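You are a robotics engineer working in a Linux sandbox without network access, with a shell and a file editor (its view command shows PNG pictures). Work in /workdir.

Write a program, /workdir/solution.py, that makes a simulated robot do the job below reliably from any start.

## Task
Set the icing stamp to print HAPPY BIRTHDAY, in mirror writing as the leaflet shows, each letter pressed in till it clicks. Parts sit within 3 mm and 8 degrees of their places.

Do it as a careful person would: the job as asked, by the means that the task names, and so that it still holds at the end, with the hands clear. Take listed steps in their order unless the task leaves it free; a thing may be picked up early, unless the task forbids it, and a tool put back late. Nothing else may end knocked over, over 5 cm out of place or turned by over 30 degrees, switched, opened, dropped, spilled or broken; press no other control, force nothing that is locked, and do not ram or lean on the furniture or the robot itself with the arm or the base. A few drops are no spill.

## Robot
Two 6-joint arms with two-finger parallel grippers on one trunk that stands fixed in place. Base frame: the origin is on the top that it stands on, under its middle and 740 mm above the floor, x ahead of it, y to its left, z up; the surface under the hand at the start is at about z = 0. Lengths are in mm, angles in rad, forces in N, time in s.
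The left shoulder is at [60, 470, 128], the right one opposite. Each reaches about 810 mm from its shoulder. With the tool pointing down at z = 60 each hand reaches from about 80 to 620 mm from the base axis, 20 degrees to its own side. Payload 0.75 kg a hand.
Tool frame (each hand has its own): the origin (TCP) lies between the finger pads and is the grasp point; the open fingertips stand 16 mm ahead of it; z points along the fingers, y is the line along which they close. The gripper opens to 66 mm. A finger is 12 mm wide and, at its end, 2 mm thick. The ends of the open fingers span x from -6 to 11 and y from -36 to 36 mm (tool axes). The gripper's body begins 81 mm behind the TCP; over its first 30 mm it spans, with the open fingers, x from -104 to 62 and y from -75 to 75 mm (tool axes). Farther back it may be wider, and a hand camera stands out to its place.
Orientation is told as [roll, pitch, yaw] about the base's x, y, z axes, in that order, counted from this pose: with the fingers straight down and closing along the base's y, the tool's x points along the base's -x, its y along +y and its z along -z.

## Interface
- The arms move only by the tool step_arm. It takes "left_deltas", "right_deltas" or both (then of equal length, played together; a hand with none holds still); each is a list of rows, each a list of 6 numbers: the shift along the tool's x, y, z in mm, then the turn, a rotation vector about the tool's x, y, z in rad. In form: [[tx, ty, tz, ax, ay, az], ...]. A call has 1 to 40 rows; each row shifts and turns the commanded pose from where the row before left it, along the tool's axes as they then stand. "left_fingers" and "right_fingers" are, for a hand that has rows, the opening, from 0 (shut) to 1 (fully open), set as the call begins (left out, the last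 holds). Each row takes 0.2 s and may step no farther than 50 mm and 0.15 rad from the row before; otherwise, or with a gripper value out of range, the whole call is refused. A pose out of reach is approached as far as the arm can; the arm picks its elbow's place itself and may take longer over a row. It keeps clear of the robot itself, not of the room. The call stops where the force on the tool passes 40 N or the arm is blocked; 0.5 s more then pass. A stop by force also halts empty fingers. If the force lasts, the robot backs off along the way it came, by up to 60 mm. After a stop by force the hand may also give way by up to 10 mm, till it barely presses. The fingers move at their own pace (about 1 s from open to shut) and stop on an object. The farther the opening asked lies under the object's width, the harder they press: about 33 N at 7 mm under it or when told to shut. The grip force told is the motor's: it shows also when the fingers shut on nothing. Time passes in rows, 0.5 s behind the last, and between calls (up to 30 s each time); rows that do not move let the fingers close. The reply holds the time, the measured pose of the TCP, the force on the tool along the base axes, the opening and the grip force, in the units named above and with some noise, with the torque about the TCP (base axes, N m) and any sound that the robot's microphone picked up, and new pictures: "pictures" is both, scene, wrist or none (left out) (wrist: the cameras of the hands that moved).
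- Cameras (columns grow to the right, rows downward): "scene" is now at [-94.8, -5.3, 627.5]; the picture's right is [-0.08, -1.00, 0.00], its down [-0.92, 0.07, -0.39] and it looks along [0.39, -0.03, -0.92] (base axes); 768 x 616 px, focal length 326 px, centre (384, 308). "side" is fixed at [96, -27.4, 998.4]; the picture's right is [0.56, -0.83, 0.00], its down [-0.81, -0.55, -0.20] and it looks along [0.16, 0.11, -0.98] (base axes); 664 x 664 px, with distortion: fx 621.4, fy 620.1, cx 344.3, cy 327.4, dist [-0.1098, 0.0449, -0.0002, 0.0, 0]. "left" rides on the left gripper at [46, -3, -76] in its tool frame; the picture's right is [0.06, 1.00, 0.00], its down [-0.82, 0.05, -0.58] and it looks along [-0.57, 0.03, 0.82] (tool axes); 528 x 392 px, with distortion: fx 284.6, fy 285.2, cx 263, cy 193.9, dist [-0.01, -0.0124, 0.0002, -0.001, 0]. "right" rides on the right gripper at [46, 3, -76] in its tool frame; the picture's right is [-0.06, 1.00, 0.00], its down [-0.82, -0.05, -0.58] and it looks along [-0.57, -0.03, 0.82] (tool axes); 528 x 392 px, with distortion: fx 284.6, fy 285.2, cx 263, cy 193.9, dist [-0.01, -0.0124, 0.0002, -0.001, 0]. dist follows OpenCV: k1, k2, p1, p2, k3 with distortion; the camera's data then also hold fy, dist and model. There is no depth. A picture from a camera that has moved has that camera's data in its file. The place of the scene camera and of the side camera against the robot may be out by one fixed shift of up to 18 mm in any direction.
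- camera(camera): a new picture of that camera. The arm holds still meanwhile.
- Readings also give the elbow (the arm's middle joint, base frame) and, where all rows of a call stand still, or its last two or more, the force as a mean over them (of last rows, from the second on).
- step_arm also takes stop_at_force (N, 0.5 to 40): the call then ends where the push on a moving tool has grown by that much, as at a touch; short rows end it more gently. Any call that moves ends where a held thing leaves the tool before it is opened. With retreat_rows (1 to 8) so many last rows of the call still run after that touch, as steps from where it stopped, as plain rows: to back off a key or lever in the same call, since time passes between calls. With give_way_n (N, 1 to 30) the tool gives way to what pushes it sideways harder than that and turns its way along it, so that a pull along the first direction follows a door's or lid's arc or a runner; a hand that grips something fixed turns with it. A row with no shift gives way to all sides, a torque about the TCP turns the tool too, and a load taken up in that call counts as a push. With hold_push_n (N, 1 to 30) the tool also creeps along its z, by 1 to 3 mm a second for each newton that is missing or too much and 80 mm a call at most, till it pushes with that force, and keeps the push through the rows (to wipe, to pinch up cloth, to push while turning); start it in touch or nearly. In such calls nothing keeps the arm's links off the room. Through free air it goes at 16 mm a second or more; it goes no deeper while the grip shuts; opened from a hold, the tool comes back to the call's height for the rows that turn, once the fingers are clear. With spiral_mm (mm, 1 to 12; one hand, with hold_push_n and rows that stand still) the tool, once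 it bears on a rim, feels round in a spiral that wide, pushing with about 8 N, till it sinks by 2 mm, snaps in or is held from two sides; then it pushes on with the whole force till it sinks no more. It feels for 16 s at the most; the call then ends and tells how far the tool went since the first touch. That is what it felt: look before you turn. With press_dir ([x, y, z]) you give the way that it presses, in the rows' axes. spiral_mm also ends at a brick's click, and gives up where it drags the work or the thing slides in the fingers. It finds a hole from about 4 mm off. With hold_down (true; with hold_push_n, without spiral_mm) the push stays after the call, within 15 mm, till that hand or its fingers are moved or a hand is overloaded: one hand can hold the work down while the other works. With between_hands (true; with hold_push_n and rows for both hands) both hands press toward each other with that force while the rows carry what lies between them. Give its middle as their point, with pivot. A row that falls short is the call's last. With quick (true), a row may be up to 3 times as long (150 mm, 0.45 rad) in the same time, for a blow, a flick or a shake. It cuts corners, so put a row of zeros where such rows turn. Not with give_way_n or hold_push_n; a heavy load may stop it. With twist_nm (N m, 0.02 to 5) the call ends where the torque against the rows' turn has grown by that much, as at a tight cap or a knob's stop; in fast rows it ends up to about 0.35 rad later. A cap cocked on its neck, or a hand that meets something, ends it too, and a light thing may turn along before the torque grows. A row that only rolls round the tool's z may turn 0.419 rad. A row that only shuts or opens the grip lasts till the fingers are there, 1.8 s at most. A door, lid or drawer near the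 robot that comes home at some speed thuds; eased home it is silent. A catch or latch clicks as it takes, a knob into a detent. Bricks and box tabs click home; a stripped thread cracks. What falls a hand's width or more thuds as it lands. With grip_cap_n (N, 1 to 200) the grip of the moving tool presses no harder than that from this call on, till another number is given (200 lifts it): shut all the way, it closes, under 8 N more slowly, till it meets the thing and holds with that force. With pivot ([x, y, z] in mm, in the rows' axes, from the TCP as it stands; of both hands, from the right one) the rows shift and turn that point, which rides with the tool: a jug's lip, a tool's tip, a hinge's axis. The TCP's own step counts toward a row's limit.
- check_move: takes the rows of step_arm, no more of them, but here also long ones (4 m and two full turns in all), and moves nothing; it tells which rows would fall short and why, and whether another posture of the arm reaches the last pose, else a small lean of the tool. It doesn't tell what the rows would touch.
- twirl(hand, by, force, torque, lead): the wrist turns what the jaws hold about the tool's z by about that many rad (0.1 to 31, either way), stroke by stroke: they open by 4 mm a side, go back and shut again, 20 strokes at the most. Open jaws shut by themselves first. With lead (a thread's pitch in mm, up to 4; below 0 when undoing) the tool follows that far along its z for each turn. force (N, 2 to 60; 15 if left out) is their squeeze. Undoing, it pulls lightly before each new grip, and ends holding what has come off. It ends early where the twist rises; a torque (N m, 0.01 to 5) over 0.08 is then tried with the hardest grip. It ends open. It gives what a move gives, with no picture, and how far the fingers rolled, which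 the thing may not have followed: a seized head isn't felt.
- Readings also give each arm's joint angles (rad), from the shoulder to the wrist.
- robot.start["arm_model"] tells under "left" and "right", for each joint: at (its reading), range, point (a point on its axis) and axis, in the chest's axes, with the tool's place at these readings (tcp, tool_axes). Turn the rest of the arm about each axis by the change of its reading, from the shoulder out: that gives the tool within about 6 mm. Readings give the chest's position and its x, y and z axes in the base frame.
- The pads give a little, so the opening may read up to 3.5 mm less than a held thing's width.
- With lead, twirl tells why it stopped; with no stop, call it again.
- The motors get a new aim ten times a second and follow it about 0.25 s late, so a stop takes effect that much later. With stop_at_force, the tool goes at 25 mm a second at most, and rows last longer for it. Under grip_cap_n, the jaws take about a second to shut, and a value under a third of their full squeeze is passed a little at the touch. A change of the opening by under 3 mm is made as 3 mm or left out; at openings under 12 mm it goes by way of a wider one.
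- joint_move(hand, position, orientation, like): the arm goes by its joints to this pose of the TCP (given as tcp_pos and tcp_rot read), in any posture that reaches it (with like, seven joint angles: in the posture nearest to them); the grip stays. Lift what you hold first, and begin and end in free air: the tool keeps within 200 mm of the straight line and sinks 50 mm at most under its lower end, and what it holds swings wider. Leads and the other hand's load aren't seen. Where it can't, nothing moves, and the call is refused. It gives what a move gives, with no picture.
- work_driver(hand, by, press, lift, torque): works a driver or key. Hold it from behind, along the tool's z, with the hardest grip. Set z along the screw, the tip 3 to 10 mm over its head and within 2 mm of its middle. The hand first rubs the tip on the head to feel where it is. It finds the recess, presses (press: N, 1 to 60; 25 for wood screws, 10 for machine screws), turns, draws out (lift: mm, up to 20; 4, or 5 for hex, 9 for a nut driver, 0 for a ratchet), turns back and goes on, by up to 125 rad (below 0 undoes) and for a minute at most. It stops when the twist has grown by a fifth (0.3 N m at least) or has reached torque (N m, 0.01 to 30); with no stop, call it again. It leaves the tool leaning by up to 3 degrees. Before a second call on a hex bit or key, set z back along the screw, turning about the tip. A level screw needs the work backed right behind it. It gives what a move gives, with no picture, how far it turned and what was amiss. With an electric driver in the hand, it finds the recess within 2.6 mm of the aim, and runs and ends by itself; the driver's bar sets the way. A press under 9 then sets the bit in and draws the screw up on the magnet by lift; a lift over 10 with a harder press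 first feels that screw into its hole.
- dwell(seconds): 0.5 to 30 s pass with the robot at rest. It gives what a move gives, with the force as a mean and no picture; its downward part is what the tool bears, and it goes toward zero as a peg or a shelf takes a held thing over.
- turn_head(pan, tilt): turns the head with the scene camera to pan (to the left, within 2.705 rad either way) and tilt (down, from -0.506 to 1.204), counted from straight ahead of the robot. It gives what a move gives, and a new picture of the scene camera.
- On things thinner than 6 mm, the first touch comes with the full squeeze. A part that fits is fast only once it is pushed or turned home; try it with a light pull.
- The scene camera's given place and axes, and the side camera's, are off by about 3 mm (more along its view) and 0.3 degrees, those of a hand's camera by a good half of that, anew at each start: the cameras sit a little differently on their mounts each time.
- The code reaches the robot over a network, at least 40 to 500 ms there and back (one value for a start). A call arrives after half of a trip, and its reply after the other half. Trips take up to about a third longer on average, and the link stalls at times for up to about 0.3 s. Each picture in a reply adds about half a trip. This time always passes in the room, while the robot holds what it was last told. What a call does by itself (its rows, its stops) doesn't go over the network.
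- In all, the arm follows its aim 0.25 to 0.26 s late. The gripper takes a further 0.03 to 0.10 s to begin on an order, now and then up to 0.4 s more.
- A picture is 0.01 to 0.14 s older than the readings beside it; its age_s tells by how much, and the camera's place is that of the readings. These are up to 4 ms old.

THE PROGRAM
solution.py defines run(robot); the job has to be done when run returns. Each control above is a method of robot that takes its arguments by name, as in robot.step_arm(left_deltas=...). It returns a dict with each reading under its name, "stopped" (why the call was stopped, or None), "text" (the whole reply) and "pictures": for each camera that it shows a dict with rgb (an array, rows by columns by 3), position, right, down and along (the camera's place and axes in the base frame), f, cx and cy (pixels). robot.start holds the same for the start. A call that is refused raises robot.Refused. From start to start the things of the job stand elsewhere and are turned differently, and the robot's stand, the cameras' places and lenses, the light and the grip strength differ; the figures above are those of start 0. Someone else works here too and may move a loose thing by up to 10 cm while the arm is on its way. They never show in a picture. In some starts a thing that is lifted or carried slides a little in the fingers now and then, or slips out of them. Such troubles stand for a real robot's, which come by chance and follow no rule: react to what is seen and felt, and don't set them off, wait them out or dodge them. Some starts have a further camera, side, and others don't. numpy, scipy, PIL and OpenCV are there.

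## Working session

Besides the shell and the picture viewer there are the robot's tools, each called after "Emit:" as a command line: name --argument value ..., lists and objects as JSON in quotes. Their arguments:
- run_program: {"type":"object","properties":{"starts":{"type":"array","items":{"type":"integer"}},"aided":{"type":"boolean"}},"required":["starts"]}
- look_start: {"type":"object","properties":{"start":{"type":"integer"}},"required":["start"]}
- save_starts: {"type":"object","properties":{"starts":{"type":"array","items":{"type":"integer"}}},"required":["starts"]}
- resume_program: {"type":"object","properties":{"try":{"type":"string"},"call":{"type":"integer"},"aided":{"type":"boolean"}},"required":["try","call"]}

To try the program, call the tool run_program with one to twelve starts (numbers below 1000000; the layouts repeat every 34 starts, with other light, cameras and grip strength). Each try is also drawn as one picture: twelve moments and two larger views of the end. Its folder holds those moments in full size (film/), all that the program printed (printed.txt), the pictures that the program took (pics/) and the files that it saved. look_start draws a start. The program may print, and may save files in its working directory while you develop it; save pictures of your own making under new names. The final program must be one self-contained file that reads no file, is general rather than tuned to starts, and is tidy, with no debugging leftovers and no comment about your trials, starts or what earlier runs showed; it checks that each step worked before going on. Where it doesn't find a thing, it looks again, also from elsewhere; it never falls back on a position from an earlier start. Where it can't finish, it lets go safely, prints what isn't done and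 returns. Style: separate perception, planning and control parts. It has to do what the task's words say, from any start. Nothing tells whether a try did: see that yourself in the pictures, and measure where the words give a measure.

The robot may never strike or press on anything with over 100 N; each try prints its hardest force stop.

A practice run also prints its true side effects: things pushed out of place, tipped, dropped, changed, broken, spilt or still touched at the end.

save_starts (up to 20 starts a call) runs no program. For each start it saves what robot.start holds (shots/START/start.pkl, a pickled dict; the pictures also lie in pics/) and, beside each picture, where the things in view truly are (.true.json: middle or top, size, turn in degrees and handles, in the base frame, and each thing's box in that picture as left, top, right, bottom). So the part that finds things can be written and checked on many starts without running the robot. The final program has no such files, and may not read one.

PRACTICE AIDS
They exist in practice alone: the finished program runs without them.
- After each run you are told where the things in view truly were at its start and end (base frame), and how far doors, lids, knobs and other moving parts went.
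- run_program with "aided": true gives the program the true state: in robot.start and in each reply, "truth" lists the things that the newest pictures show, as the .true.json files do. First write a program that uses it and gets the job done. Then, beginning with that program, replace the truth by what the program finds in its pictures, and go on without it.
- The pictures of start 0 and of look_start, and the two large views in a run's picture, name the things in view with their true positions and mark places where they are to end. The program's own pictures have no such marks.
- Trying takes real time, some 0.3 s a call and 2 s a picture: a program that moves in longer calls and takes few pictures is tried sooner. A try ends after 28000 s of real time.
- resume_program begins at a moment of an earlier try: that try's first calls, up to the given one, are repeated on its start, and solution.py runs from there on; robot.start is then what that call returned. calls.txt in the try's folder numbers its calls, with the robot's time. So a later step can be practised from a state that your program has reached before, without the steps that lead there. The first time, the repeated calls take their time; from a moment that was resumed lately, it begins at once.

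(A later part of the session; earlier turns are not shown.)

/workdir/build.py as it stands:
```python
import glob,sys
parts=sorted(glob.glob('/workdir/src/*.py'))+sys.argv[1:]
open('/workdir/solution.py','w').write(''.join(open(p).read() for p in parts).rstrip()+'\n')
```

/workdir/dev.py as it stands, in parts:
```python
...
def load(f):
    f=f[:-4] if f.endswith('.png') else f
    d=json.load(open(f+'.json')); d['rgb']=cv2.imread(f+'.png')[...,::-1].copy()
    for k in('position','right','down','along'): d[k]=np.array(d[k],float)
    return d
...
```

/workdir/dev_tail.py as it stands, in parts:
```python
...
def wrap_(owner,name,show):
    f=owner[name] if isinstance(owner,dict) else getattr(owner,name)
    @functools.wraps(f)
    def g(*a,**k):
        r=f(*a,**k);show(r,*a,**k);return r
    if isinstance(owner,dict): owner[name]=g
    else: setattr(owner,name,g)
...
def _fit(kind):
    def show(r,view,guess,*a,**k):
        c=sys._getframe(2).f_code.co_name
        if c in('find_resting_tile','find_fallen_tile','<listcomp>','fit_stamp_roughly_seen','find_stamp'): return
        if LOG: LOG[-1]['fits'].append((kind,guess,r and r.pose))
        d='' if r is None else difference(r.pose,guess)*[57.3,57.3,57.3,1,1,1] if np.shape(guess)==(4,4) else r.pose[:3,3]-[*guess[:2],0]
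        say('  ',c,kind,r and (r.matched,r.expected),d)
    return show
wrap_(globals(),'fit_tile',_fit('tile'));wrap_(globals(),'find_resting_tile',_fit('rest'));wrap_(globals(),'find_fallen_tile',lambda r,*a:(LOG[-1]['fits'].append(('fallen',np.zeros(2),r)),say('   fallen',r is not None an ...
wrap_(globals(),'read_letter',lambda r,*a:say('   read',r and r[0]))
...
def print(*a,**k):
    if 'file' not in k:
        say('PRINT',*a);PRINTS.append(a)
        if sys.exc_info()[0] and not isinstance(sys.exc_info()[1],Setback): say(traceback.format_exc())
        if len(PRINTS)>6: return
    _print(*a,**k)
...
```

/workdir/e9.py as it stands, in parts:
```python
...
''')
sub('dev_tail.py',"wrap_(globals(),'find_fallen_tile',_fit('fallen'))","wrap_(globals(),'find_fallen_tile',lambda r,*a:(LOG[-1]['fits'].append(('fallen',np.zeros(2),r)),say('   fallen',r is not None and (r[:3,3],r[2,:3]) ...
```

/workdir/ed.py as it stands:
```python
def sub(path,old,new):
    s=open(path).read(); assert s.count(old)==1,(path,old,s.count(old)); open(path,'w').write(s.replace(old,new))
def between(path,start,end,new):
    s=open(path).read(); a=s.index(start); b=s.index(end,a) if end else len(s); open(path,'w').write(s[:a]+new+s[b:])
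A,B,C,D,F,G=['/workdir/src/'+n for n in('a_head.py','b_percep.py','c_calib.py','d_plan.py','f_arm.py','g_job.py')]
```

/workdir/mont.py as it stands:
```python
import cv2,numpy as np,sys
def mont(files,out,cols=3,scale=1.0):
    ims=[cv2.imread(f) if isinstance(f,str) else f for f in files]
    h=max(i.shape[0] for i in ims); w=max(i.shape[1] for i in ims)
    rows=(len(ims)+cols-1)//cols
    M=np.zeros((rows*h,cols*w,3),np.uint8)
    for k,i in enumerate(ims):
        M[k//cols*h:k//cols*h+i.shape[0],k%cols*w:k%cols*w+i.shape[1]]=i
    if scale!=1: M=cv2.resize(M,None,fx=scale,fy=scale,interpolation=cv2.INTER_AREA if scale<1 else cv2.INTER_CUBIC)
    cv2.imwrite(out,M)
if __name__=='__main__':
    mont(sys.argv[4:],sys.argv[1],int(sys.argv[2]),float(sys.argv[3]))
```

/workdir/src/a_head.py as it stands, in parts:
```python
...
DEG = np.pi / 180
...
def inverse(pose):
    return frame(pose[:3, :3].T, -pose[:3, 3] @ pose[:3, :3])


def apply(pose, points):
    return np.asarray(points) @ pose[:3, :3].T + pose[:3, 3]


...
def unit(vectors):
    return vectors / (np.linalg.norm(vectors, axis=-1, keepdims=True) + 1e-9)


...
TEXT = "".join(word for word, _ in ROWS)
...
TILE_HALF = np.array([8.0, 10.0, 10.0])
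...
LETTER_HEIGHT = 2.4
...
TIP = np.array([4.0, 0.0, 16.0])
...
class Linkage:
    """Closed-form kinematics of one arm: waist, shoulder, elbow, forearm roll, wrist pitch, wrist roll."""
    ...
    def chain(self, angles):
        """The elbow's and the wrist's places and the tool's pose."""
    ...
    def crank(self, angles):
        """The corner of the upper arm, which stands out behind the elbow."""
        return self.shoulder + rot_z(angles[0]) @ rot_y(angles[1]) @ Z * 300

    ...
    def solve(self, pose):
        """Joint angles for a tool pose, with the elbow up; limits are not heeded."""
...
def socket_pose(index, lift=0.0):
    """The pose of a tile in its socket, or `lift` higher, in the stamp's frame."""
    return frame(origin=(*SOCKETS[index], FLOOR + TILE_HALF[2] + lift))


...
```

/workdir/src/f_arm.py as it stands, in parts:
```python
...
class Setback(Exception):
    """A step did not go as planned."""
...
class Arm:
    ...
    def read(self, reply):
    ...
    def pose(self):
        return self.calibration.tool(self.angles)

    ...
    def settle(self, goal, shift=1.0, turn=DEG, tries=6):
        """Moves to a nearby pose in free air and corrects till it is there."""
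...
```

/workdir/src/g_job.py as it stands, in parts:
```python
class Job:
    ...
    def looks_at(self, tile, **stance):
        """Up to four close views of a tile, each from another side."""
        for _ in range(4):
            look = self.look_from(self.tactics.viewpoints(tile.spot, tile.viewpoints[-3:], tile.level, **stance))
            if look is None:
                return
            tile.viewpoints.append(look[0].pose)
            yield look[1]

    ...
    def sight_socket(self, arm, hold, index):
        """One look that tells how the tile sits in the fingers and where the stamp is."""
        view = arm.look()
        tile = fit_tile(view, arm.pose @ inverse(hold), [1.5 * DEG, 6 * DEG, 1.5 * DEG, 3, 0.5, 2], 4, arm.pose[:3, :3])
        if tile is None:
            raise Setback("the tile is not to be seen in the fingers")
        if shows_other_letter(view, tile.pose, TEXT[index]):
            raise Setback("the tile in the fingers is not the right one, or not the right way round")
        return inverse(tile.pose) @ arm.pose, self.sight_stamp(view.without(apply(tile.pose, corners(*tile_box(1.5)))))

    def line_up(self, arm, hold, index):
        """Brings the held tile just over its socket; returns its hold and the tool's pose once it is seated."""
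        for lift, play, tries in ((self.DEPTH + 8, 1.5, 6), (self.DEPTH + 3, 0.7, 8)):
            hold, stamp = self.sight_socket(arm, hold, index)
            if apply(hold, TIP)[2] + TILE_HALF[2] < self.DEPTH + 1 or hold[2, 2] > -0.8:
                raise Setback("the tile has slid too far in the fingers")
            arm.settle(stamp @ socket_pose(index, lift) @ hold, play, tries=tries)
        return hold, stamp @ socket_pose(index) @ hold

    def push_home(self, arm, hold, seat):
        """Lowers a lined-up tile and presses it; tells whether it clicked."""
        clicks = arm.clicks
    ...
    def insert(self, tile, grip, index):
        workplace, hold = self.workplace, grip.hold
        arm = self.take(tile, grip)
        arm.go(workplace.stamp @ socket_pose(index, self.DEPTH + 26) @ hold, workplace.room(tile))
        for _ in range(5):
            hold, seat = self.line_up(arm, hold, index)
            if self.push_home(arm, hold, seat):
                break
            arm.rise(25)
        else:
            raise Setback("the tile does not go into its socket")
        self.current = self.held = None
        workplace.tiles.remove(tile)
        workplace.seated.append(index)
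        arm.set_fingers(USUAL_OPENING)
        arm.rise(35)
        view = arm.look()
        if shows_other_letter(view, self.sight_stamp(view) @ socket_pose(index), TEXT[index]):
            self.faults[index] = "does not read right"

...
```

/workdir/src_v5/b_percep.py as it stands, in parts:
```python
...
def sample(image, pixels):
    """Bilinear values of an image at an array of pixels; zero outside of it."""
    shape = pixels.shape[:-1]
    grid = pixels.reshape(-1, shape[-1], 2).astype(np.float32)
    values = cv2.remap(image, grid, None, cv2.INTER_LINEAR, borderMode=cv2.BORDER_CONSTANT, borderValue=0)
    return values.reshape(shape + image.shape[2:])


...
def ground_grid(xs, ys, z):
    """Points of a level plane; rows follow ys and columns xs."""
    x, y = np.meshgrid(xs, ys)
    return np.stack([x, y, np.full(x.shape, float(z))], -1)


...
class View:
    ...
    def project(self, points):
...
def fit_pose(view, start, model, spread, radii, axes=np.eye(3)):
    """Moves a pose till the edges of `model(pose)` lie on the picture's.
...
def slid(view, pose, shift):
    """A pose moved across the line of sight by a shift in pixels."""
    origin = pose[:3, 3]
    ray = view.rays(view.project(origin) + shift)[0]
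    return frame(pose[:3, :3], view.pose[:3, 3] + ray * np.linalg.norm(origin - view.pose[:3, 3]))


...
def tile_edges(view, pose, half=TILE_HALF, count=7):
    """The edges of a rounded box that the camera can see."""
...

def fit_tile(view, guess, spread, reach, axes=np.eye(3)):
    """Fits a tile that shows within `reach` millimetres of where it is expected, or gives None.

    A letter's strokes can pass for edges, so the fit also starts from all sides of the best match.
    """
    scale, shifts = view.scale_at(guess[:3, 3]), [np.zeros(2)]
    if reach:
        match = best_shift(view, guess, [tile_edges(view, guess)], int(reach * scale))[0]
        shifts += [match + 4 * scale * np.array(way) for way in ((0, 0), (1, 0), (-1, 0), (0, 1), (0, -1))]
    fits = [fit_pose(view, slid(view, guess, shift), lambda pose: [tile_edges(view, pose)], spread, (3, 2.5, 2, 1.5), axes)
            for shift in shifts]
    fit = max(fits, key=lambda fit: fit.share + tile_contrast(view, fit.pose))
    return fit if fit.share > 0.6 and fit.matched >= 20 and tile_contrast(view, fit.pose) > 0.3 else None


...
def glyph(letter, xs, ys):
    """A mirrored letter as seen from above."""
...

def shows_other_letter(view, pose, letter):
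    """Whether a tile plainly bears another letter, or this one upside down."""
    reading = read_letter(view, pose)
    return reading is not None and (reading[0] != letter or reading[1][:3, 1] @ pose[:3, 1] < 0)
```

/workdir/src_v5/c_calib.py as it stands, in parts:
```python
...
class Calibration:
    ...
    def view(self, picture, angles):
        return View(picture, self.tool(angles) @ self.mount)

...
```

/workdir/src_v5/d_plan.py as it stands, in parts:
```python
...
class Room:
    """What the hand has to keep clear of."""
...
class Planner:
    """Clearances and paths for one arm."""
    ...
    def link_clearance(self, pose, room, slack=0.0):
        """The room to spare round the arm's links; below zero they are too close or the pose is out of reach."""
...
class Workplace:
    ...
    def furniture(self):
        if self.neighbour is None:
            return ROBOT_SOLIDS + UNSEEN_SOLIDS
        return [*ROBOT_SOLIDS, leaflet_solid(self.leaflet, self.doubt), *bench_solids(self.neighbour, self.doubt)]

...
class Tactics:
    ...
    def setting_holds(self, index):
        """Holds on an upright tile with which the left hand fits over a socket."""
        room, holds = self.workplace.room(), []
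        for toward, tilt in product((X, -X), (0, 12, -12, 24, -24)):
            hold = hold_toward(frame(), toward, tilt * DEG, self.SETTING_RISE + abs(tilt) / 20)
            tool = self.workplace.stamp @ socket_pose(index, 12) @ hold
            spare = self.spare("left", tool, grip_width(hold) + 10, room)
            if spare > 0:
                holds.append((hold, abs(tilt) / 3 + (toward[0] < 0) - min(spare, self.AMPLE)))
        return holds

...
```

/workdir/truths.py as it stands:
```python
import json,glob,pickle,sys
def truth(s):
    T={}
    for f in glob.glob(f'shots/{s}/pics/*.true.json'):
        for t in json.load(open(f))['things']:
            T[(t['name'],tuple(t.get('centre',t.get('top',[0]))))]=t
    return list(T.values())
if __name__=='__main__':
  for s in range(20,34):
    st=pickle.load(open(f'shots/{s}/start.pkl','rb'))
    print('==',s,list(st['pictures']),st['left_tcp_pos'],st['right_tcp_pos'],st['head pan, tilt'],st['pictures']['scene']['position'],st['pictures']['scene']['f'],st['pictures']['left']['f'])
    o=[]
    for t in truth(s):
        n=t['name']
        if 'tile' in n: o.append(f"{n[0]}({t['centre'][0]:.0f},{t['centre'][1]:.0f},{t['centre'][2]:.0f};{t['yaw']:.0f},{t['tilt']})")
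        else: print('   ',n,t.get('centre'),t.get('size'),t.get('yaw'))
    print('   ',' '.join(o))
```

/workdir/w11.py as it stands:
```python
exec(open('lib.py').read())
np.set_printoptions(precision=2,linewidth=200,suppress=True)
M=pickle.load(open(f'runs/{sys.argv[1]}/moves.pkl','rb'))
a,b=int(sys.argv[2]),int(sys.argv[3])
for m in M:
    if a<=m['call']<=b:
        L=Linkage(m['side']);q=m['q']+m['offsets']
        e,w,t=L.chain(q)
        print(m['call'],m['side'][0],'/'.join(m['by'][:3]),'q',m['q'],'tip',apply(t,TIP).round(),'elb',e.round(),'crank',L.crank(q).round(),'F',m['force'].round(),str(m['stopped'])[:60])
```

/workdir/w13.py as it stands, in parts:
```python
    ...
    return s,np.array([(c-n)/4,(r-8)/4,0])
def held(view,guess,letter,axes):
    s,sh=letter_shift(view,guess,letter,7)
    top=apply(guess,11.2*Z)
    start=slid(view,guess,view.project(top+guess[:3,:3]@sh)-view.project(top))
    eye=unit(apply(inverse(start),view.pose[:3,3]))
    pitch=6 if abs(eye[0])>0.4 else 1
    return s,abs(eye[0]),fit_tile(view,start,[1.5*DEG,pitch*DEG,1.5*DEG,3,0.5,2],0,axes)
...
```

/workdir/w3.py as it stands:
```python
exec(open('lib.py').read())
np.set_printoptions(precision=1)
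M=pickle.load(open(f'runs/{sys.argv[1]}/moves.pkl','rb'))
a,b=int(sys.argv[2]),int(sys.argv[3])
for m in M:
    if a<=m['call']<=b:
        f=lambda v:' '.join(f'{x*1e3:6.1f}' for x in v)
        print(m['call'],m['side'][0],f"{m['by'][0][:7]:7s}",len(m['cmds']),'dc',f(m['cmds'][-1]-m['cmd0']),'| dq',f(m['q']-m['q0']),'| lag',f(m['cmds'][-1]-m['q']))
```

View /workdir/v/a.png

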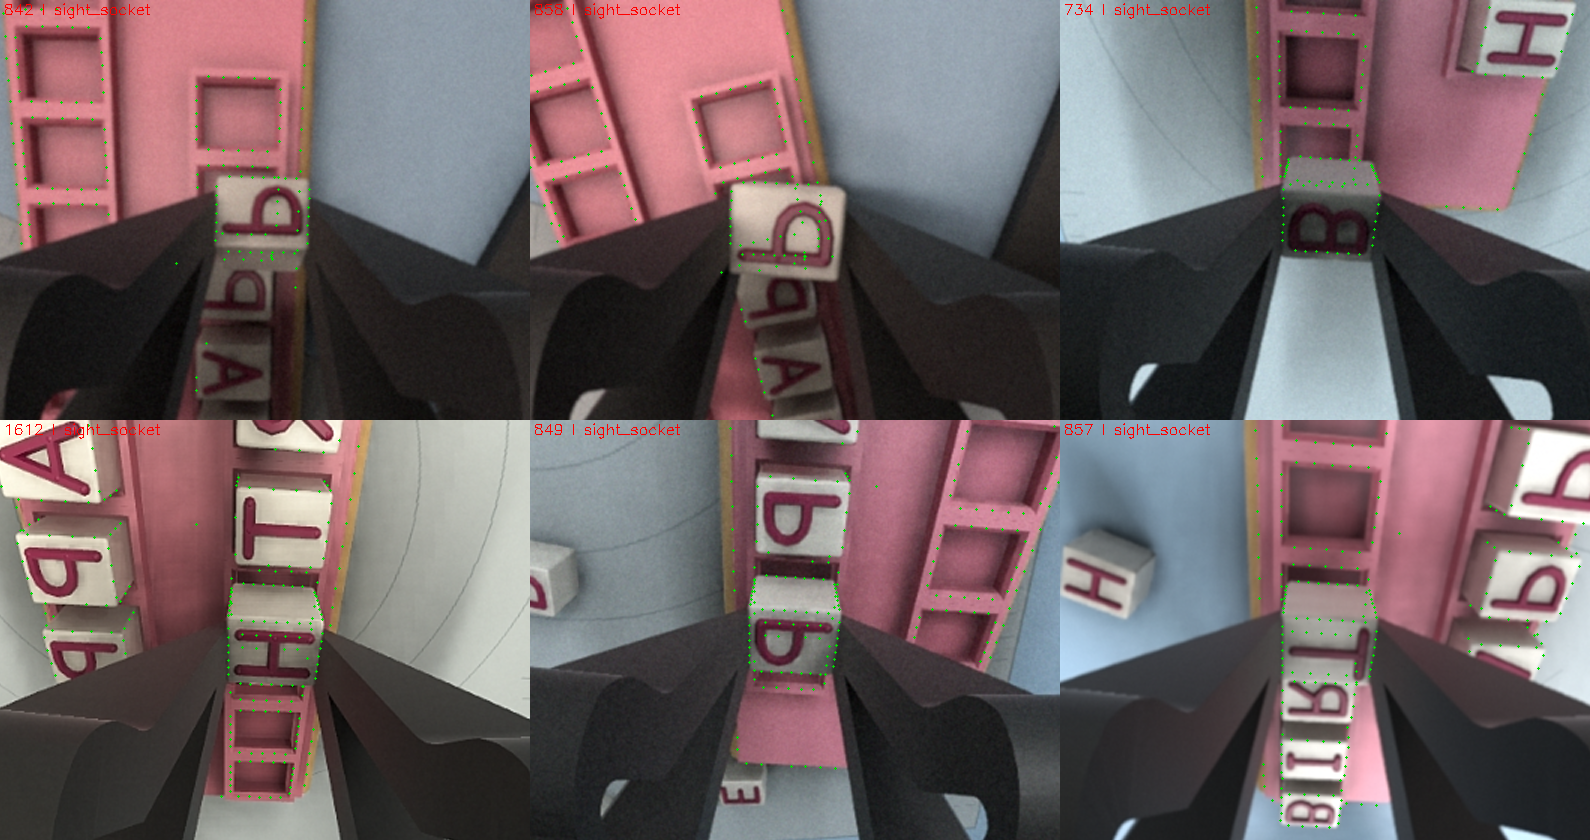

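```bash
cd /workdir && python w11.py 024_start105 834 858 | cut -c1-200;  python w3.py 024_start105 848 856; grep "spots" runs/024_start105/trace.txt | tail -1 | cut -c1-200; grep "reply" runs/024_start105/trace.txt | grep -v "stops so far" | grep -v "snap" | head
```

```text
[875] spots 14 [[403, 140], [136, -56]] [458.3 214.7] [ 452.8 -413.5] stamp [136.8 272.3]
[288]    reply check_move None ["left hand would fall short: row 11 (row 11: the arm would meet the robot's body; short by 9.0 mm and 0.0 rad; no clear posture reaches the last pose from here; it does with the tool turned by [0.157, "]Traceback (most recent call last):
  File "/workdir/w11.py", line 3, in <module>
    M=pickle.load(open(f'runs/{sys.argv[1]}/moves.pkl','rb'))
                  ~~~~^^^^^^^^^^^^^^^^^^^^^^^^^^^^^^^^^^^^^^
FileNotFoundError: [Errno 2] No such file or directory: 'runs/024_start105/moves.pkl'
Traceback (most recent call last):
  File "/workdir/w3.py", line 3, in <module>
    M=pickle.load(open(f'runs/{sys.argv[1]}/moves.pkl','rb'))
                  ~~~~^^^^^^^^^^^^^^^^^^^^^^^^^^^^^^^^^^^^^^
FileNotFoundError: [Errno 2] No such file or directory: 'runs/024_start105/moves.pkl'
```

```bash
cd /workdir && cat > w14.py <<'EOF'
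exec(open('lib.py').read())
import re
np.set_printoptions(precision=2)
d=sys.argv[1]
L=pickle.load(open(f'runs/{d}/log.pkl','rb'));T=open(f'runs/{d}/trace.txt').read()
nb=[np.array(m[1].split(),float) for m in re.finditer(r'\] \[([^\]]*)\] stamp \[',T)][-1]
K=Linkage('left')
for l in L:
    if l['where']=='sight_socket':
        q=K.solve(l['pose']);e,w,t=K.chain(q);c=K.crank(q)
        print(l['call'],q,'tip',apply(t,TIP).round(),'crank',c.round(),'elbow',e.round(),'wall gap',round(nb[1]+1057-c[1]))
EOF
python w14.py 024_start105; grep -n "stopped" runs/024_start105/trace.txt | cut -c1-250| head -5
```

```text
197 [-0.75 -0.47  2.52 -0.2   1.17 -1.08] tip [154. 325.  73.] crank [-40. 563. 395.] elbow [ -1. 527. 422.] wall gap 81
199 [-0.74 -0.43  2.56 -0.21  1.1  -1.05] tip [152. 326.  55.] crank [-32. 554. 401.] elbow [  8. 517. 426.] wall gap 90
262 [-0.65 -0.41  2.53 -0.38  1.23 -0.92] tip [133. 315.  73.] crank [-35. 542. 403.] elbow [  9. 509. 427.] wall gap 102
264 [-0.68 -0.37  2.57 -0.38  1.16 -0.92] tip [129. 316.  55.] crank [-25. 538. 408.] elbow [ 19. 503. 429.] wall gap 105
658 [-0.72 -0.43  2.58 -0.38  1.2  -0.97] tip [115. 319.  64.] crank [-35. 553. 400.] elbow [  6. 517. 425.] wall gap 91
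665 [-0.78 -0.41  2.6  -0.41  1.14 -0.96] tip [107. 308.  55.] crank [-25. 554. 403.] elbow [ 14. 515. 427.] wall gap 90
695 [-1.67 -0.39  2.52  0.4   1.22 -2.28] tip [119. 300.  71.] crank [ 71. 584. 405.] elbow [ 66. 529. 428.] wall gap 60
701 [-1.75 -0.27  2.5   0.41  1.22 -2.37] tip [108. 298.  54.] crank [ 74. 548. 417.] elbow [ 64. 491. 433.] wall gap 96
835 [-0.88 -0.45  2.58 -0.42  1.15 -1.1 ] tip [ 95. 297.  67.] crank [-23. 571. 398.] elbow [ 11. 529. 424.] wall gap 73
842 [-0.92 -0.4   2.59 -0.46  1.09 -1.07] tip [ 87. 289.  57.] crank [-11. 564. 404.] elbow [ 22. 520. 427.] wall gap 79
858 [-0.95 -0.39  2.55 -0.34  1.11 -0.98] tip [102. 293.  59.] crank [ -7. 564. 405.] elbow [ 25. 519. 428.] wall gap 80
888 [-0.89 -0.42  2.52 -0.44  1.16  1.98] tip [107. 282.  75.] crank [-17. 566. 401.] elbow [ 17. 524. 426.] wall gap 77
891 [-0.87 -0.37  2.58 -0.49  1.07  2.07] tip [105. 283.  54.] crank [-11. 554. 407.] elbow [ 25. 511. 429.] wall gap 90
912 [-1.65 -0.33  2.41  0.2   1.17  0.91] tip [ 87. 270.  75.] crank [ 68. 567. 412.] elbow [ 63. 511. 431.] wall gap 77
915 [-1.64 -0.31  2.47  0.19  1.08  0.92] tip [ 86. 275.  53.] crank [ 66. 561. 414.] elbow [ 62. 504. 432.] wall gap 83
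938 [-0.82 -0.28  2.35 -0.01  1.06 -1.31] tip [220. 291.  75.] crank [  3. 532. 416.] elbow [ 42. 490. 433.] wall gap 112
940 [-0.86 -0.26  2.4   0.04  0.98 -1.38] tip [219. 292.  57.] crank [  9. 529. 418.] elbow [ 47. 485. 433.] wall gap 115
963 [-0.92 -0.3   2.36 -0.    1.06 -1.42] tip [199. 279.  75.] crank [  6. 541. 415.] elbow [ 41. 495. 432.] wall gap 103
966 [-0.96 -0.26  2.41  0.04  0.99 -1.49] tip [196. 281.  54.] crank [ 15. 534. 418.] elbow [ 48. 486. 433.] wall gap 110
988 [-1.03 -0.32  2.38 -0.    1.06 -1.52] tip [176. 270.  75.] crank [ 11. 551. 413.] elbow [ 40. 502. 431.] wall gap 93
990 [-1.05 -0.27  2.41  0.03  1.   -1.56] tip [176. 272.  56.] crank [ 19. 541. 417.] elbow [ 48. 491. 433.] wall gap 103
1016 [-1.12 -0.31  2.37  0.    1.06 -1.62] tip [159. 258.  75.] crank [ 20. 552. 414.] elbow [ 45. 501. 432.] wall gap 92
1019 [-1.16 -0.27  2.41  0.05  1.   -1.68] tip [156. 260.  56.] crank [ 28. 543. 417.] elbow [ 51. 490. 433.] wall gap 100
1041 [-1.22 -0.31  2.36  0.    1.06 -1.73] tip [137. 247.  76.] crank [ 29. 555. 414.] elbow [ 49. 501. 432.] wall gap 89
1044 [-1.27 -0.25  2.4   0.06  1.01 -1.79] tip [136. 250.  54.] crank [ 38. 542. 418.] elbow [ 55. 486. 433.] wall gap 102
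1068 [-1.31 -0.29  2.35  0.01  1.07 -1.83] tip [120. 236.  77.] crank [ 38. 554. 415.] elbow [ 52. 499. 432.] wall gap 90
1071 [-1.36 -0.24  2.39  0.05  1.   -1.89] tip [114. 240.  55.] crank [ 45. 541. 419.] elbow [ 57. 484. 434.] wall gap 103
1093 [-1.4  -0.27  2.33  0.01  1.06 -1.91] tip [ 99. 225.  77.] crank [ 47. 550. 417.] elbow [ 56. 493. 433.] wall gap 94
1096 [-1.43 -0.23  2.38  0.04  0.99 -1.96] tip [ 96. 228.  55.] crank [ 51. 539. 420.] elbow [ 58. 481. 434.] wall gap 105
1124 [-1.5  -0.24  2.3   0.01  1.07 -2.01] tip [ 76. 213.  78.] crank [ 55. 541. 419.] elbow [ 59. 484. 434.] wall gap 102
1128 [-1.51 -0.19  2.34  0.02  1.01 -2.01] tip [ 75. 217.  55.] crank [ 57. 527. 422.] elbow [ 60. 469. 434.] wall gap 116
377:[856]    reply step_arm stopped in row 5 (left hand): the force on the tool passed its limit at 45 N (the readings are from after the stop); the commanded pose is now the measured one ['stops so far: 1, the hardest at 45 N']
```

```bash
cd /workdir && grep -v "stops so far" runs/026_start117/trace.txt | grep "press \|SET\|stamp at\|snap" | awk '/stamp at/{s=$0; if(p){print s;p=0}; next} {print; if($0~/press/)p=1}' | awk -F'[][]' '($2<400)||($2>510 && $2<930)||($2>1040)' | cut -c1-130 | head -90
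```

```text
[177] SET 0 H [301.6 163.8]
[194]    reply step_arm None ['heard: snap']
[194]    press bottom [-0.   0.3 -0.5] [ 0.  -0.1  0. ] force [ 2.  -2.7 20.4] w 18.9
[195]    press bottom [-0.2  0.2 -0.4] [ 0.  -0.1 -0.1] force [-1.2  4.4  5.3] w 18.9
[198]      stamp at [185.1 280.9  -0.1] -18.9
[368] SET 1 A [154.9  33.3]
[385]    reply step_arm None ['heard: snap']
[385]    press bottom [ 0.5  1.  -1.5] [ 0.5 -0.8 -1.5] force [-1.4 -5.  22.7] w 18.9
[386]    press bottom [-0.8  1.2 -1.3] [ 0.2 -0.2 -0.9] force [-1.4  1.7  4.4] w 18.9
[389]      stamp at [184.5 282.7   0.3] -18.8
[391] SET 2 P [352.5 216.6]
[526] SET 3 P [352.5 215.8]
[536]      stamp at [188.4 284.6   0.2] -20.1
[548]    press bottom [ 0.6  1.6 -1.3] [ 0.5 -0.5 -1. ] force [-0.2 -6.9 21.2] w 18.9
[549]    press bottom [ 0.2  1.4 -1.2] [ 0.4 -0.4 -0.8] force [0.2 1.8 7.3] w 18.9
[552]      stamp at [188.7 285.5   0.3] -20.2
[638] SET 4 Y [425.5 146.7]
[661]    press bottom [ 2.   2.2 -1.6] [ 0.8 -0.7 -1. ] force [-4.  -4.4 25.4] w 18.9
[662]    press bottom [-0.8  0.9 -1. ] [ 0.5  0.2 -0.4] force [ 0.4 -0.4 -0.8] w 18.9
[665]      stamp at [189.1 286.7   0.6] -20.0
[797] SET 5 B [373.4  39. ]
[816]    press bottom [ 0.2 -0.2 -0.5] [ 0.1 -0.3 -0.6] force [ 3.6 -5.1 19.3] w 18.9
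[817]    press bottom [-0.  -0.1 -0.4] [ 0.1 -0.3 -0.3] force [-0.4  0.6  2. ] w 18.9
[820]      stamp at [188.2 286.5   0.7] -19.9
[822] SET 6 I [208.9  -1.2]
[839]    press bottom [ 0.2  0.2 -0.9] [-0.  -0.2  0.2] force [ 0.8 -2.8 21.6] w 18.9
[840]    press bottom [ 0.1  0.3 -0.8] [-0.1 -0.2  0.3] force [-1.   0.7  4.7] w 18.9
[843]      stamp at [188.5 286.7   0.6] -19.8
[845] SET 7 R [312.5  72.2]
[864]    press bottom [ 0.1  0.5 -1.1] [0.2 0.  0.1] force [-0.2 -3.5 17.9] w 18.9
[865]    press bottom [-0.   0.4 -1. ] [0.2 0.  0.1] force [ 1.4 -2.2  7.3] w 18.9
[868]      stamp at [188.7 287.5   0.8] -19.7
[870] SET 8 T [355.5 287.8]
[888]    press bottom [ 0.1  0.3 -0.8] [ 0.5 -0.5 -0.5] force [-1.8 -4.1 22.6] w 18.9
[889]    press bottom [-0.5  0.4 -0.7] [ 0.4 -0.2 -0.1] force [-1.9  1.4  1.4] w 18.9
[892]      stamp at [188.4 287.7   0.8] -19.4
[894] SET 9 H [296.2 160.1]
[916]    press bottom [ 1.1  1.3 -1.5] [ 1.  -0.9 -1.4] force [-1.5 -3.9 24.6] w 18.8
[917]    press bottom [-1.6 -0.1 -1.3] [ 0.6 -0.1 -0.7] force [-1.2  1.9  2.1] w 18.8
[920]      stamp at [187.1 288.6   0.6] -19.1
[922] SET 10 D [406.8 339. ]
[1051]      stamp at [206.3 291.5   0.6] -22.6
[1065]    press bottom [ 1.7  1.4 -1.2] [ 0.7 -0.8 -1.3] force [-1.8 -5.8 19.3] w 18.9
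[1066]    press bottom [-0.4 -0.4 -1.2] [ 0.3 -0.3 -0.7] force [ 3.2 -3.3  2.7] w 18.9
[1069]      stamp at [205.3 292.1   0.9] -22.5
[1071] SET 11 A [440.  399.2]
[1089]    press bottom [ 1.3  3.2 -0.3] [ 0.9 -1.3 -1.8] force [-1.8 -5.6 23.8] w 18.9
[1090]    press bottom [-0.8  2.5 -0.7] [ 0.4 -0.2 -0.8] force [-1.1  3.2  3. ] w 18.9
[1093]      stamp at [206.2 294.1   0.9] -21.9
[1095] SET 12 Y [386.5 108. ]
[1112]    press bottom [ 2.3  2.1 -3.1] [ 0.8 -1.2 -2. ] force [-4.4 -5.  26.7] w 18.9
[1113]    press bottom [-0.8 -0.4 -2.7] [ 0.3 -0.3 -1.3] force [-0.5 -0.7  0. ] w 18.8
[1116]      stamp at [205.  294.9   1.6] -21.5
```

```bash
cd /workdir && cp -r src src_v6 && cat > e19.py <<'EOF'
from ed import *
sub(B,'''def shows_other_letter(view, pose, letter):''','''def fit_held_tile(view, guess, letter, axes):
    """Fits the tile between the fingers, starting from where its letter shows, or gives None.

    It may have turned about the line of the grip, but that can be told only where its side is in view.
    """
    xs, ys, top = np.arange(-14, 14.1, 0.25), np.arange(-11, 11.1, 0.25), TILE_HALF[2] + LETTER_HEIGHT / 2
    face = view.project(apply(guess, ground_grid(xs, ys, top)))
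    match = cv2.matchTemplate(sample(view.redness, face), glyph(letter, xs[28:-28], ys[8:-8]), cv2.TM_CCOEFF_NORMED)
    _, score, _, (column, row) = cv2.minMaxLoc(match)
    start = slid(view, guess, face[row + 36, column + 28] - view.project(apply(guess, top * Z)))
    pitch = 6 if abs(unit(apply(inverse(start), view.pose[:3, 3]))[0]) > 0.3 else 1
    spread = [1.5 * DEG, pitch * DEG, 1.5 * DEG, 3, 0.5, 2]
    fit = fit_pose(view, start, lambda pose: [tile_edges(view, pose)], spread, (4, 3, 2.5, 2, 1.5), axes)
    return fit if score > 0.7 and fit.share > 0.55 else None


def shows_other_letter(view, pose, letter):''')
sub(B,'def fit_tile(view, guess, spread, reach, axes=np.eye(3)):','def fit_tile(view, guess, spread, reach):')
sub(B,'''spread, (3, 2.5, 2, 1.5), axes)
            for shift''','''spread, (3, 2.5, 2, 1.5))
            for shift''')
sub(G,'''        tile = fit_tile(view, arm.pose @ inverse(hold), [1.5 * DEG, 6 * DEG, 1.5 * DEG, 3, 0.5, 2], 4, arm.pose[:3, :3])
''','''        tile = fit_held_tile(view, arm.pose @ inverse(hold), TEXT[index], arm.pose[:3, :3])
''')
sub(G,'''                raise Setback("the tile has slid too far in the fingers")
            arm.settle(stamp @ socket_pose(index, lift) @ hold, play, tries=tries)
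''','''                raise Setback("the tile has slid too far in the fingers")
            goal = stamp @ socket_pose(index, lift) @ hold
            if arm.planner.link_clearance(goal, Room(self.workplace.furniture()), Planner.TRAVEL_SLACK) < -10:
                raise Setback("there is no room for the arm, the way the tile is held")
            arm.settle(goal, play, tries=tries)
''')
sub(G,'for _ in range(5):\n            hold, seat','for _ in range(4):\n            hold, seat')
sub(D,'''        """Holds on an upright tile with which the left hand fits over a socket."""''','''        """Holds on an upright tile with which the left hand fits over a socket, best with the tile's side in view."""''')
sub(D,'abs(tilt) / 3 + (toward[0] < 0)','max(tilt / 3, -tilt / 1.5) + (toward[0] < 0)')
sub('dev_tail.py',"wrap_(globals(),'fit_tile',_fit('tile'));","wrap_(globals(),'fit_tile',_fit('tile'));wrap_(globals(),'fit_held_tile',_fit('tile'));")
EOF
python e19.py && sed -i 's/^def held(view,guess,letter,axes):/def held(view,guess,letter,axes):\n    return 1,0,fit_held_tile(view,guess,letter,axes)\ndef held0(view,guess,letter,axes):/' w13.py && export OMP_NUM_THREADS=1 && python w13.py
```

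```text
023_start66 1306 B 1.00 0.00 (27, 28) [ 0.3  3.5 -0.1 -1.2  0.1 -0.1] vs nominal [ 0.2 -0.2  0.3  0.  -0.3  1.6]
024_start105 665 P 1.00 0.00 (22, 28) [-0.6 19.  -0.9 -7.4 -0.4 -2.5] vs nominal [ 0.4  0.1  0.4  0.  -0.  -3.3]
024_start105 842 P 1.00 0.00 None None vs nominal None
024_start105 858 P 1.00 0.00 None None vs nominal None
024_start117 507 P 1.00 0.00 (25, 25) [ -0.4 -10.2   0.4   3.4  -0.1   2.1] vs nominal [-0.3  0.   0.4 -0.4 -0.   0.3]
024_start117 511 P 1.00 0.00 (22, 23) [-0.  -5.   0.4  1.7  0.  -0. ] vs nominal [-0.4  0.1 -0.3 -0.6 -0.2  0.3]
024_start117 653 Y 1.00 0.00 (26, 27) [ 0.2 -2.4 -0.2  0.8  0.   0.1] vs nominal [ 0.2  0.3  0.4 -1.8  0.  -0.5]
024_start119 803 I 1.00 0.00 (36, 48) [ 0.2  2.5  0.3 -0.2  0.   0.2] vs nominal [-0.5  3.5 -0.2  0.8  0.1 -0.6]
026_start117 403 P 1.00 0.00 (39, 44) [ 0.5  2.2  0.   3.7 -0.   1.1] vs nominal [-0.5  0.4 -0.7  0.1 -0.2 -1.1]
026_start117 411 P 1.00 0.00 (42, 45) [-0.4  7.3 -0.1  0.3 -0.2 -0.7] vs nominal [-1.7  0.7 -0.6  0.1 -0.5 -0.8]
026_start117 413 P 1.00 0.00 (40, 42) [-0.2  6.6 -0.3  0.3 -0.1 -1.2] vs nominal [-1.8 -0.1 -0.2  0.2 -0.4 -1.3]
026_start117 428 P 1.00 0.00 (41, 44) None vs nominal [-1.4  1.8  1.6 -1.6 -0.3  3.3]
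026_start117 489 P 1.00 0.00 (23, 28) [ 0.1 -4.  -0.1  1.3  0.   0.2] vs nominal [-0.2  0.2  0.7 -0.4 -0.1 -2.4]
026_start117 491 P 1.00 0.00 (21, 21) [ 0.3 -2.9 -0.4  1.   0.   0.5] vs nominal [ 0.2  0.2  0.1 -0.3 -0.1 -1.1]
026_start117 499 P 1.00 0.00 (16, 17) [ 0.1 -4.4  0.5  1.5  0.1  1.7] vs nominal [ 0.   0.1  0.7 -0.1  0.1  0.2]
026_start117 501 P 1.00 0.00 (18, 18) [ 0.3 -4.8  0.   1.6  0.1  1.3] vs nominal [ 0.1  0.   0.1 -0.2  0.  -0. ]
026_start117 509 P 1.00 0.00 (18, 18) None vs nominal [ 0.1 -0.1  0.2 -0.2 -0.  -0.3]
026_start117 648 Y 1.00 0.00 (22, 28) [ 0.2 -3.6 -0.1  1.2  0.1  0.2] vs nominal [ 0.1  0.1  0.4  0.8  0.1 -1.8]
026_start117 650 Y 1.00 0.00 (22, 23) [ 0.4 -2.7 -0.   0.9  0.1  0.1] vs nominal [ 0.5  0.2 -0.2  0.8  0.1 -1. ]
026_start117 932 D 1.00 0.00 (25, 28) [ 0.3 -8.1 -0.1  4.6  0.1  0.3] vs nominal [ 0.1  0.2  0.1 -0.1  0.  -3.1]
026_start117 934 D 1.00 0.00 (21, 23) [  0.9 -16.4  -0.2  10.1   0.1   1.2] vs nominal [ 0.3  0.2 -0.5 -0.  -0.  -0.9]
026_start117 944 D 1.00 0.00 (20, 23) [  1.2 -17.3  -1.4   9.7   0.2   3.1] vs nominal [ 0.8  0.2 -0.5  0.   0.2 -0.9]
026_start117 946 D 1.00 0.00 (24, 25) [ -0.4 -19.1  -0.8   4.7  -0.2   1. ] vs nominal [ 1.1  0.1 -0.3  0.1  0.2 -0.6]
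026_start117 963 D 1.00 0.00 (20, 23) [ -0.9 -23.9  -1.1   6.4  -0.3   1.9] vs nominal [ 1.5  0.  -1.2  0.1  0.2  0.3]
026_start117 965 D 1.00 0.00 (25, 26) [ -0.8 -28.   -1.1   9.   -0.5   5. ] vs nominal [ 1.9 -0.  -0.5  0.1  0.4 -0.4]
026_start117 979 D 1.00 0.00 (25, 27) [ -0.2 -27.2  -1.    8.6  -0.3   5.2] vs nominal [ 2.2 -0.  -0.4  0.1  0.5 -0.6]
026_start117 982 D 1.00 0.00 (23, 24) [ -1.3 -23.   -1.3  11.3  -0.5   4.3] vs nominal [ 2.6 -0.1 -0.7  0.2  0.6 -0.6]
026_start117 1001 D 1.00 0.00 (25, 25) [ -1.5 -27.5  -0.5   8.8  -0.4   5.1] vs nominal [ 2.8  0.   0.4 -0.1  0.8 -1. ]
026_start117 1003 D 1.00 0.00 (27, 27) [ -1.8 -29.   -0.6   9.4  -0.7   4.9] vs nominal [ 2.8  0.   0.3 -0.   0.7 -0.6]
026_start117 1081 A 1.00 0.00 (21, 28) [-0.3 -9.   0.   3.1 -0.1  0.7] vs nominal [-0.2  0.2  0.   0.2 -0.1 -1.4]
026_start117 1084 A 1.00 0.00 (23, 25) [ 0.1 -5.6 -0.3  1.9  0.   0.3] vs nominal [ 0.2  0.3 -0.8  0.2 -0.   0.2]
026_start117 1107 Y 1.00 0.00 (20, 28) [ 0.4 -3.2 -0.1  1.1  0.1 -0.1] vs nominal [ 0.2  0.2  0.3  0.3  0.1 -0.2]
026_start119 669 I 1.00 0.00 (43, 49) [-0.1  2.3 -0.1 -0.   0.  -0.3] vs nominal [-1.1  3.3 -0.2  0.2 -0.1 -1. ]
026_start119 720 T 1.00 0.00 (41, 49) [ 0.3 -2.3  0.1  0.5  0.1 -1.2] vs nominal [-1.   0.8 -0.1 -0.6 -0.  -1.5]
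026_start119 817 Y 1.00 0.00 (43, 48) [-0.3  2.5  0.5 -0.2 -0.   0.1] vs nominal [-1.1  3.4 -0.1 -0.9 -0.1 -1.2]
026_start132 734 B 1.00 0.00 (42, 43) [ 0.9  5.6  0.6 -0.7  0.2  2. ] vs nominal [ 0.3  1.2  0.1 -0.5  0.1  4.3]
026_start132 737 B 1.00 0.00 (42, 43) [ 0.6  6.8 -0.2 -0.7  0.1  1.6] vs nominal [ 0.7  2.1 -0.4 -0.6  0.1  4.2]
679
[[  1.     0.     0.82  21.    -0.83 -17.66  -0.77  -0.32  -0.39  -0.59]
 [  1.     0.     0.91  40.    -0.11  -0.09  -0.09  -0.02  -0.02  -0.07]
 [  1.     0.     0.98  44.     0.     0.     0.01   0.     0.     0.  ]
 [  1.     0.     1.    47.     0.09   0.06   0.12   0.04   0.03   0.08]
 [  1.     0.     1.    49.     0.44   2.53   0.48   6.91   0.12   2.04]]
```

```bash
cd /workdir && export OMP_NUM_THREADS=1 && python build.py dev_tail.py && (time timeout 550 python sim_plan.py 0 34 1 s) 2>&1 | cut -c1-220 | tail -42
```

```text
0 11s 10 6 ls 11 S[337. 112.] lU(3)
1 7s 10 6 ls 9 S[321. 237.] lU(3)
2 9s 10 6 ls 11 S[370. 159.] lU(3)
3 7s 10 6 ls 11 S[152. 249.]
4 9s 10 6 ls 11 S[272. 170.] ls(2)
5 8s 10 6 ls 10 S[351.  89.]
6 7s 10 6 ls 7 S[352. 185.] lU(3) rsx(1)
7 8s 10 6 ls 10 S[208.  98.] lU(2)
8 9s 10 6 ls 10 S[319. 214.]
9 7s 10 6 ls 6 S[226. 173.] lU(3) rs rs
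10 9s 10 6 ls 10 S[223.  80.]
11 7s 10 6 ls 7 S[333. 225.]
12 8s 10 6 ls 9 S[210. 196.] lU(2) rs
13 6s 10 6 ls 6 S[218.  89.] rs rs
14 8s 10 6 ls 8 S[228.  71.] ls(2)
15 8s 10 6 ls 7 S[229. 247.] lsx Y12. lU(2) rs A12. Y12.
16 10s 10 6 ls 9 S[335. 119.] lsx
17 8s 10 6 ls 9 S[214.  99.] ls(2)
18 7s 10 6 ls 6 S[432. 158.] lsx lU(2)
19 8s 10 6 ls 12 S[129. 198.] lU(3) Y12.
20 8s 10 6 ls 8 S[336. 235.] ls(2)
21 8s 10 6 ls 10 S[330. 100.] rU
22 10s 10 6 ls 13 S[309. 160.]
23 8s 10 6 ls 12 S[254. 174.] lU(2)
24 9s 10 6 ls 11 S[236. 189.]
25 8s 10 6 ls 9 S[370. 144.]
26 6s 10 6 ls 8 S[442.  94.] rs H12.
27 6s 10 6 ls 8 S[377. 208.] rU
28 9s 10 6 ls 11 S[361. 206.]
29 9s 10 6 ls 10 S[180. 191.] lsx lsx
30 8s 10 6 ls 10 S[253. 169.]
31 9s 10 6 ls 11 S[265. 192.] lU(2)
32 8s 10 6 ls 11 S[351. 213.]
33 7s 10 6 ls 7 S[381. 281.] lU(2)

real	2m17.650s
user	4m27.040s
sys	0m0.275s
```

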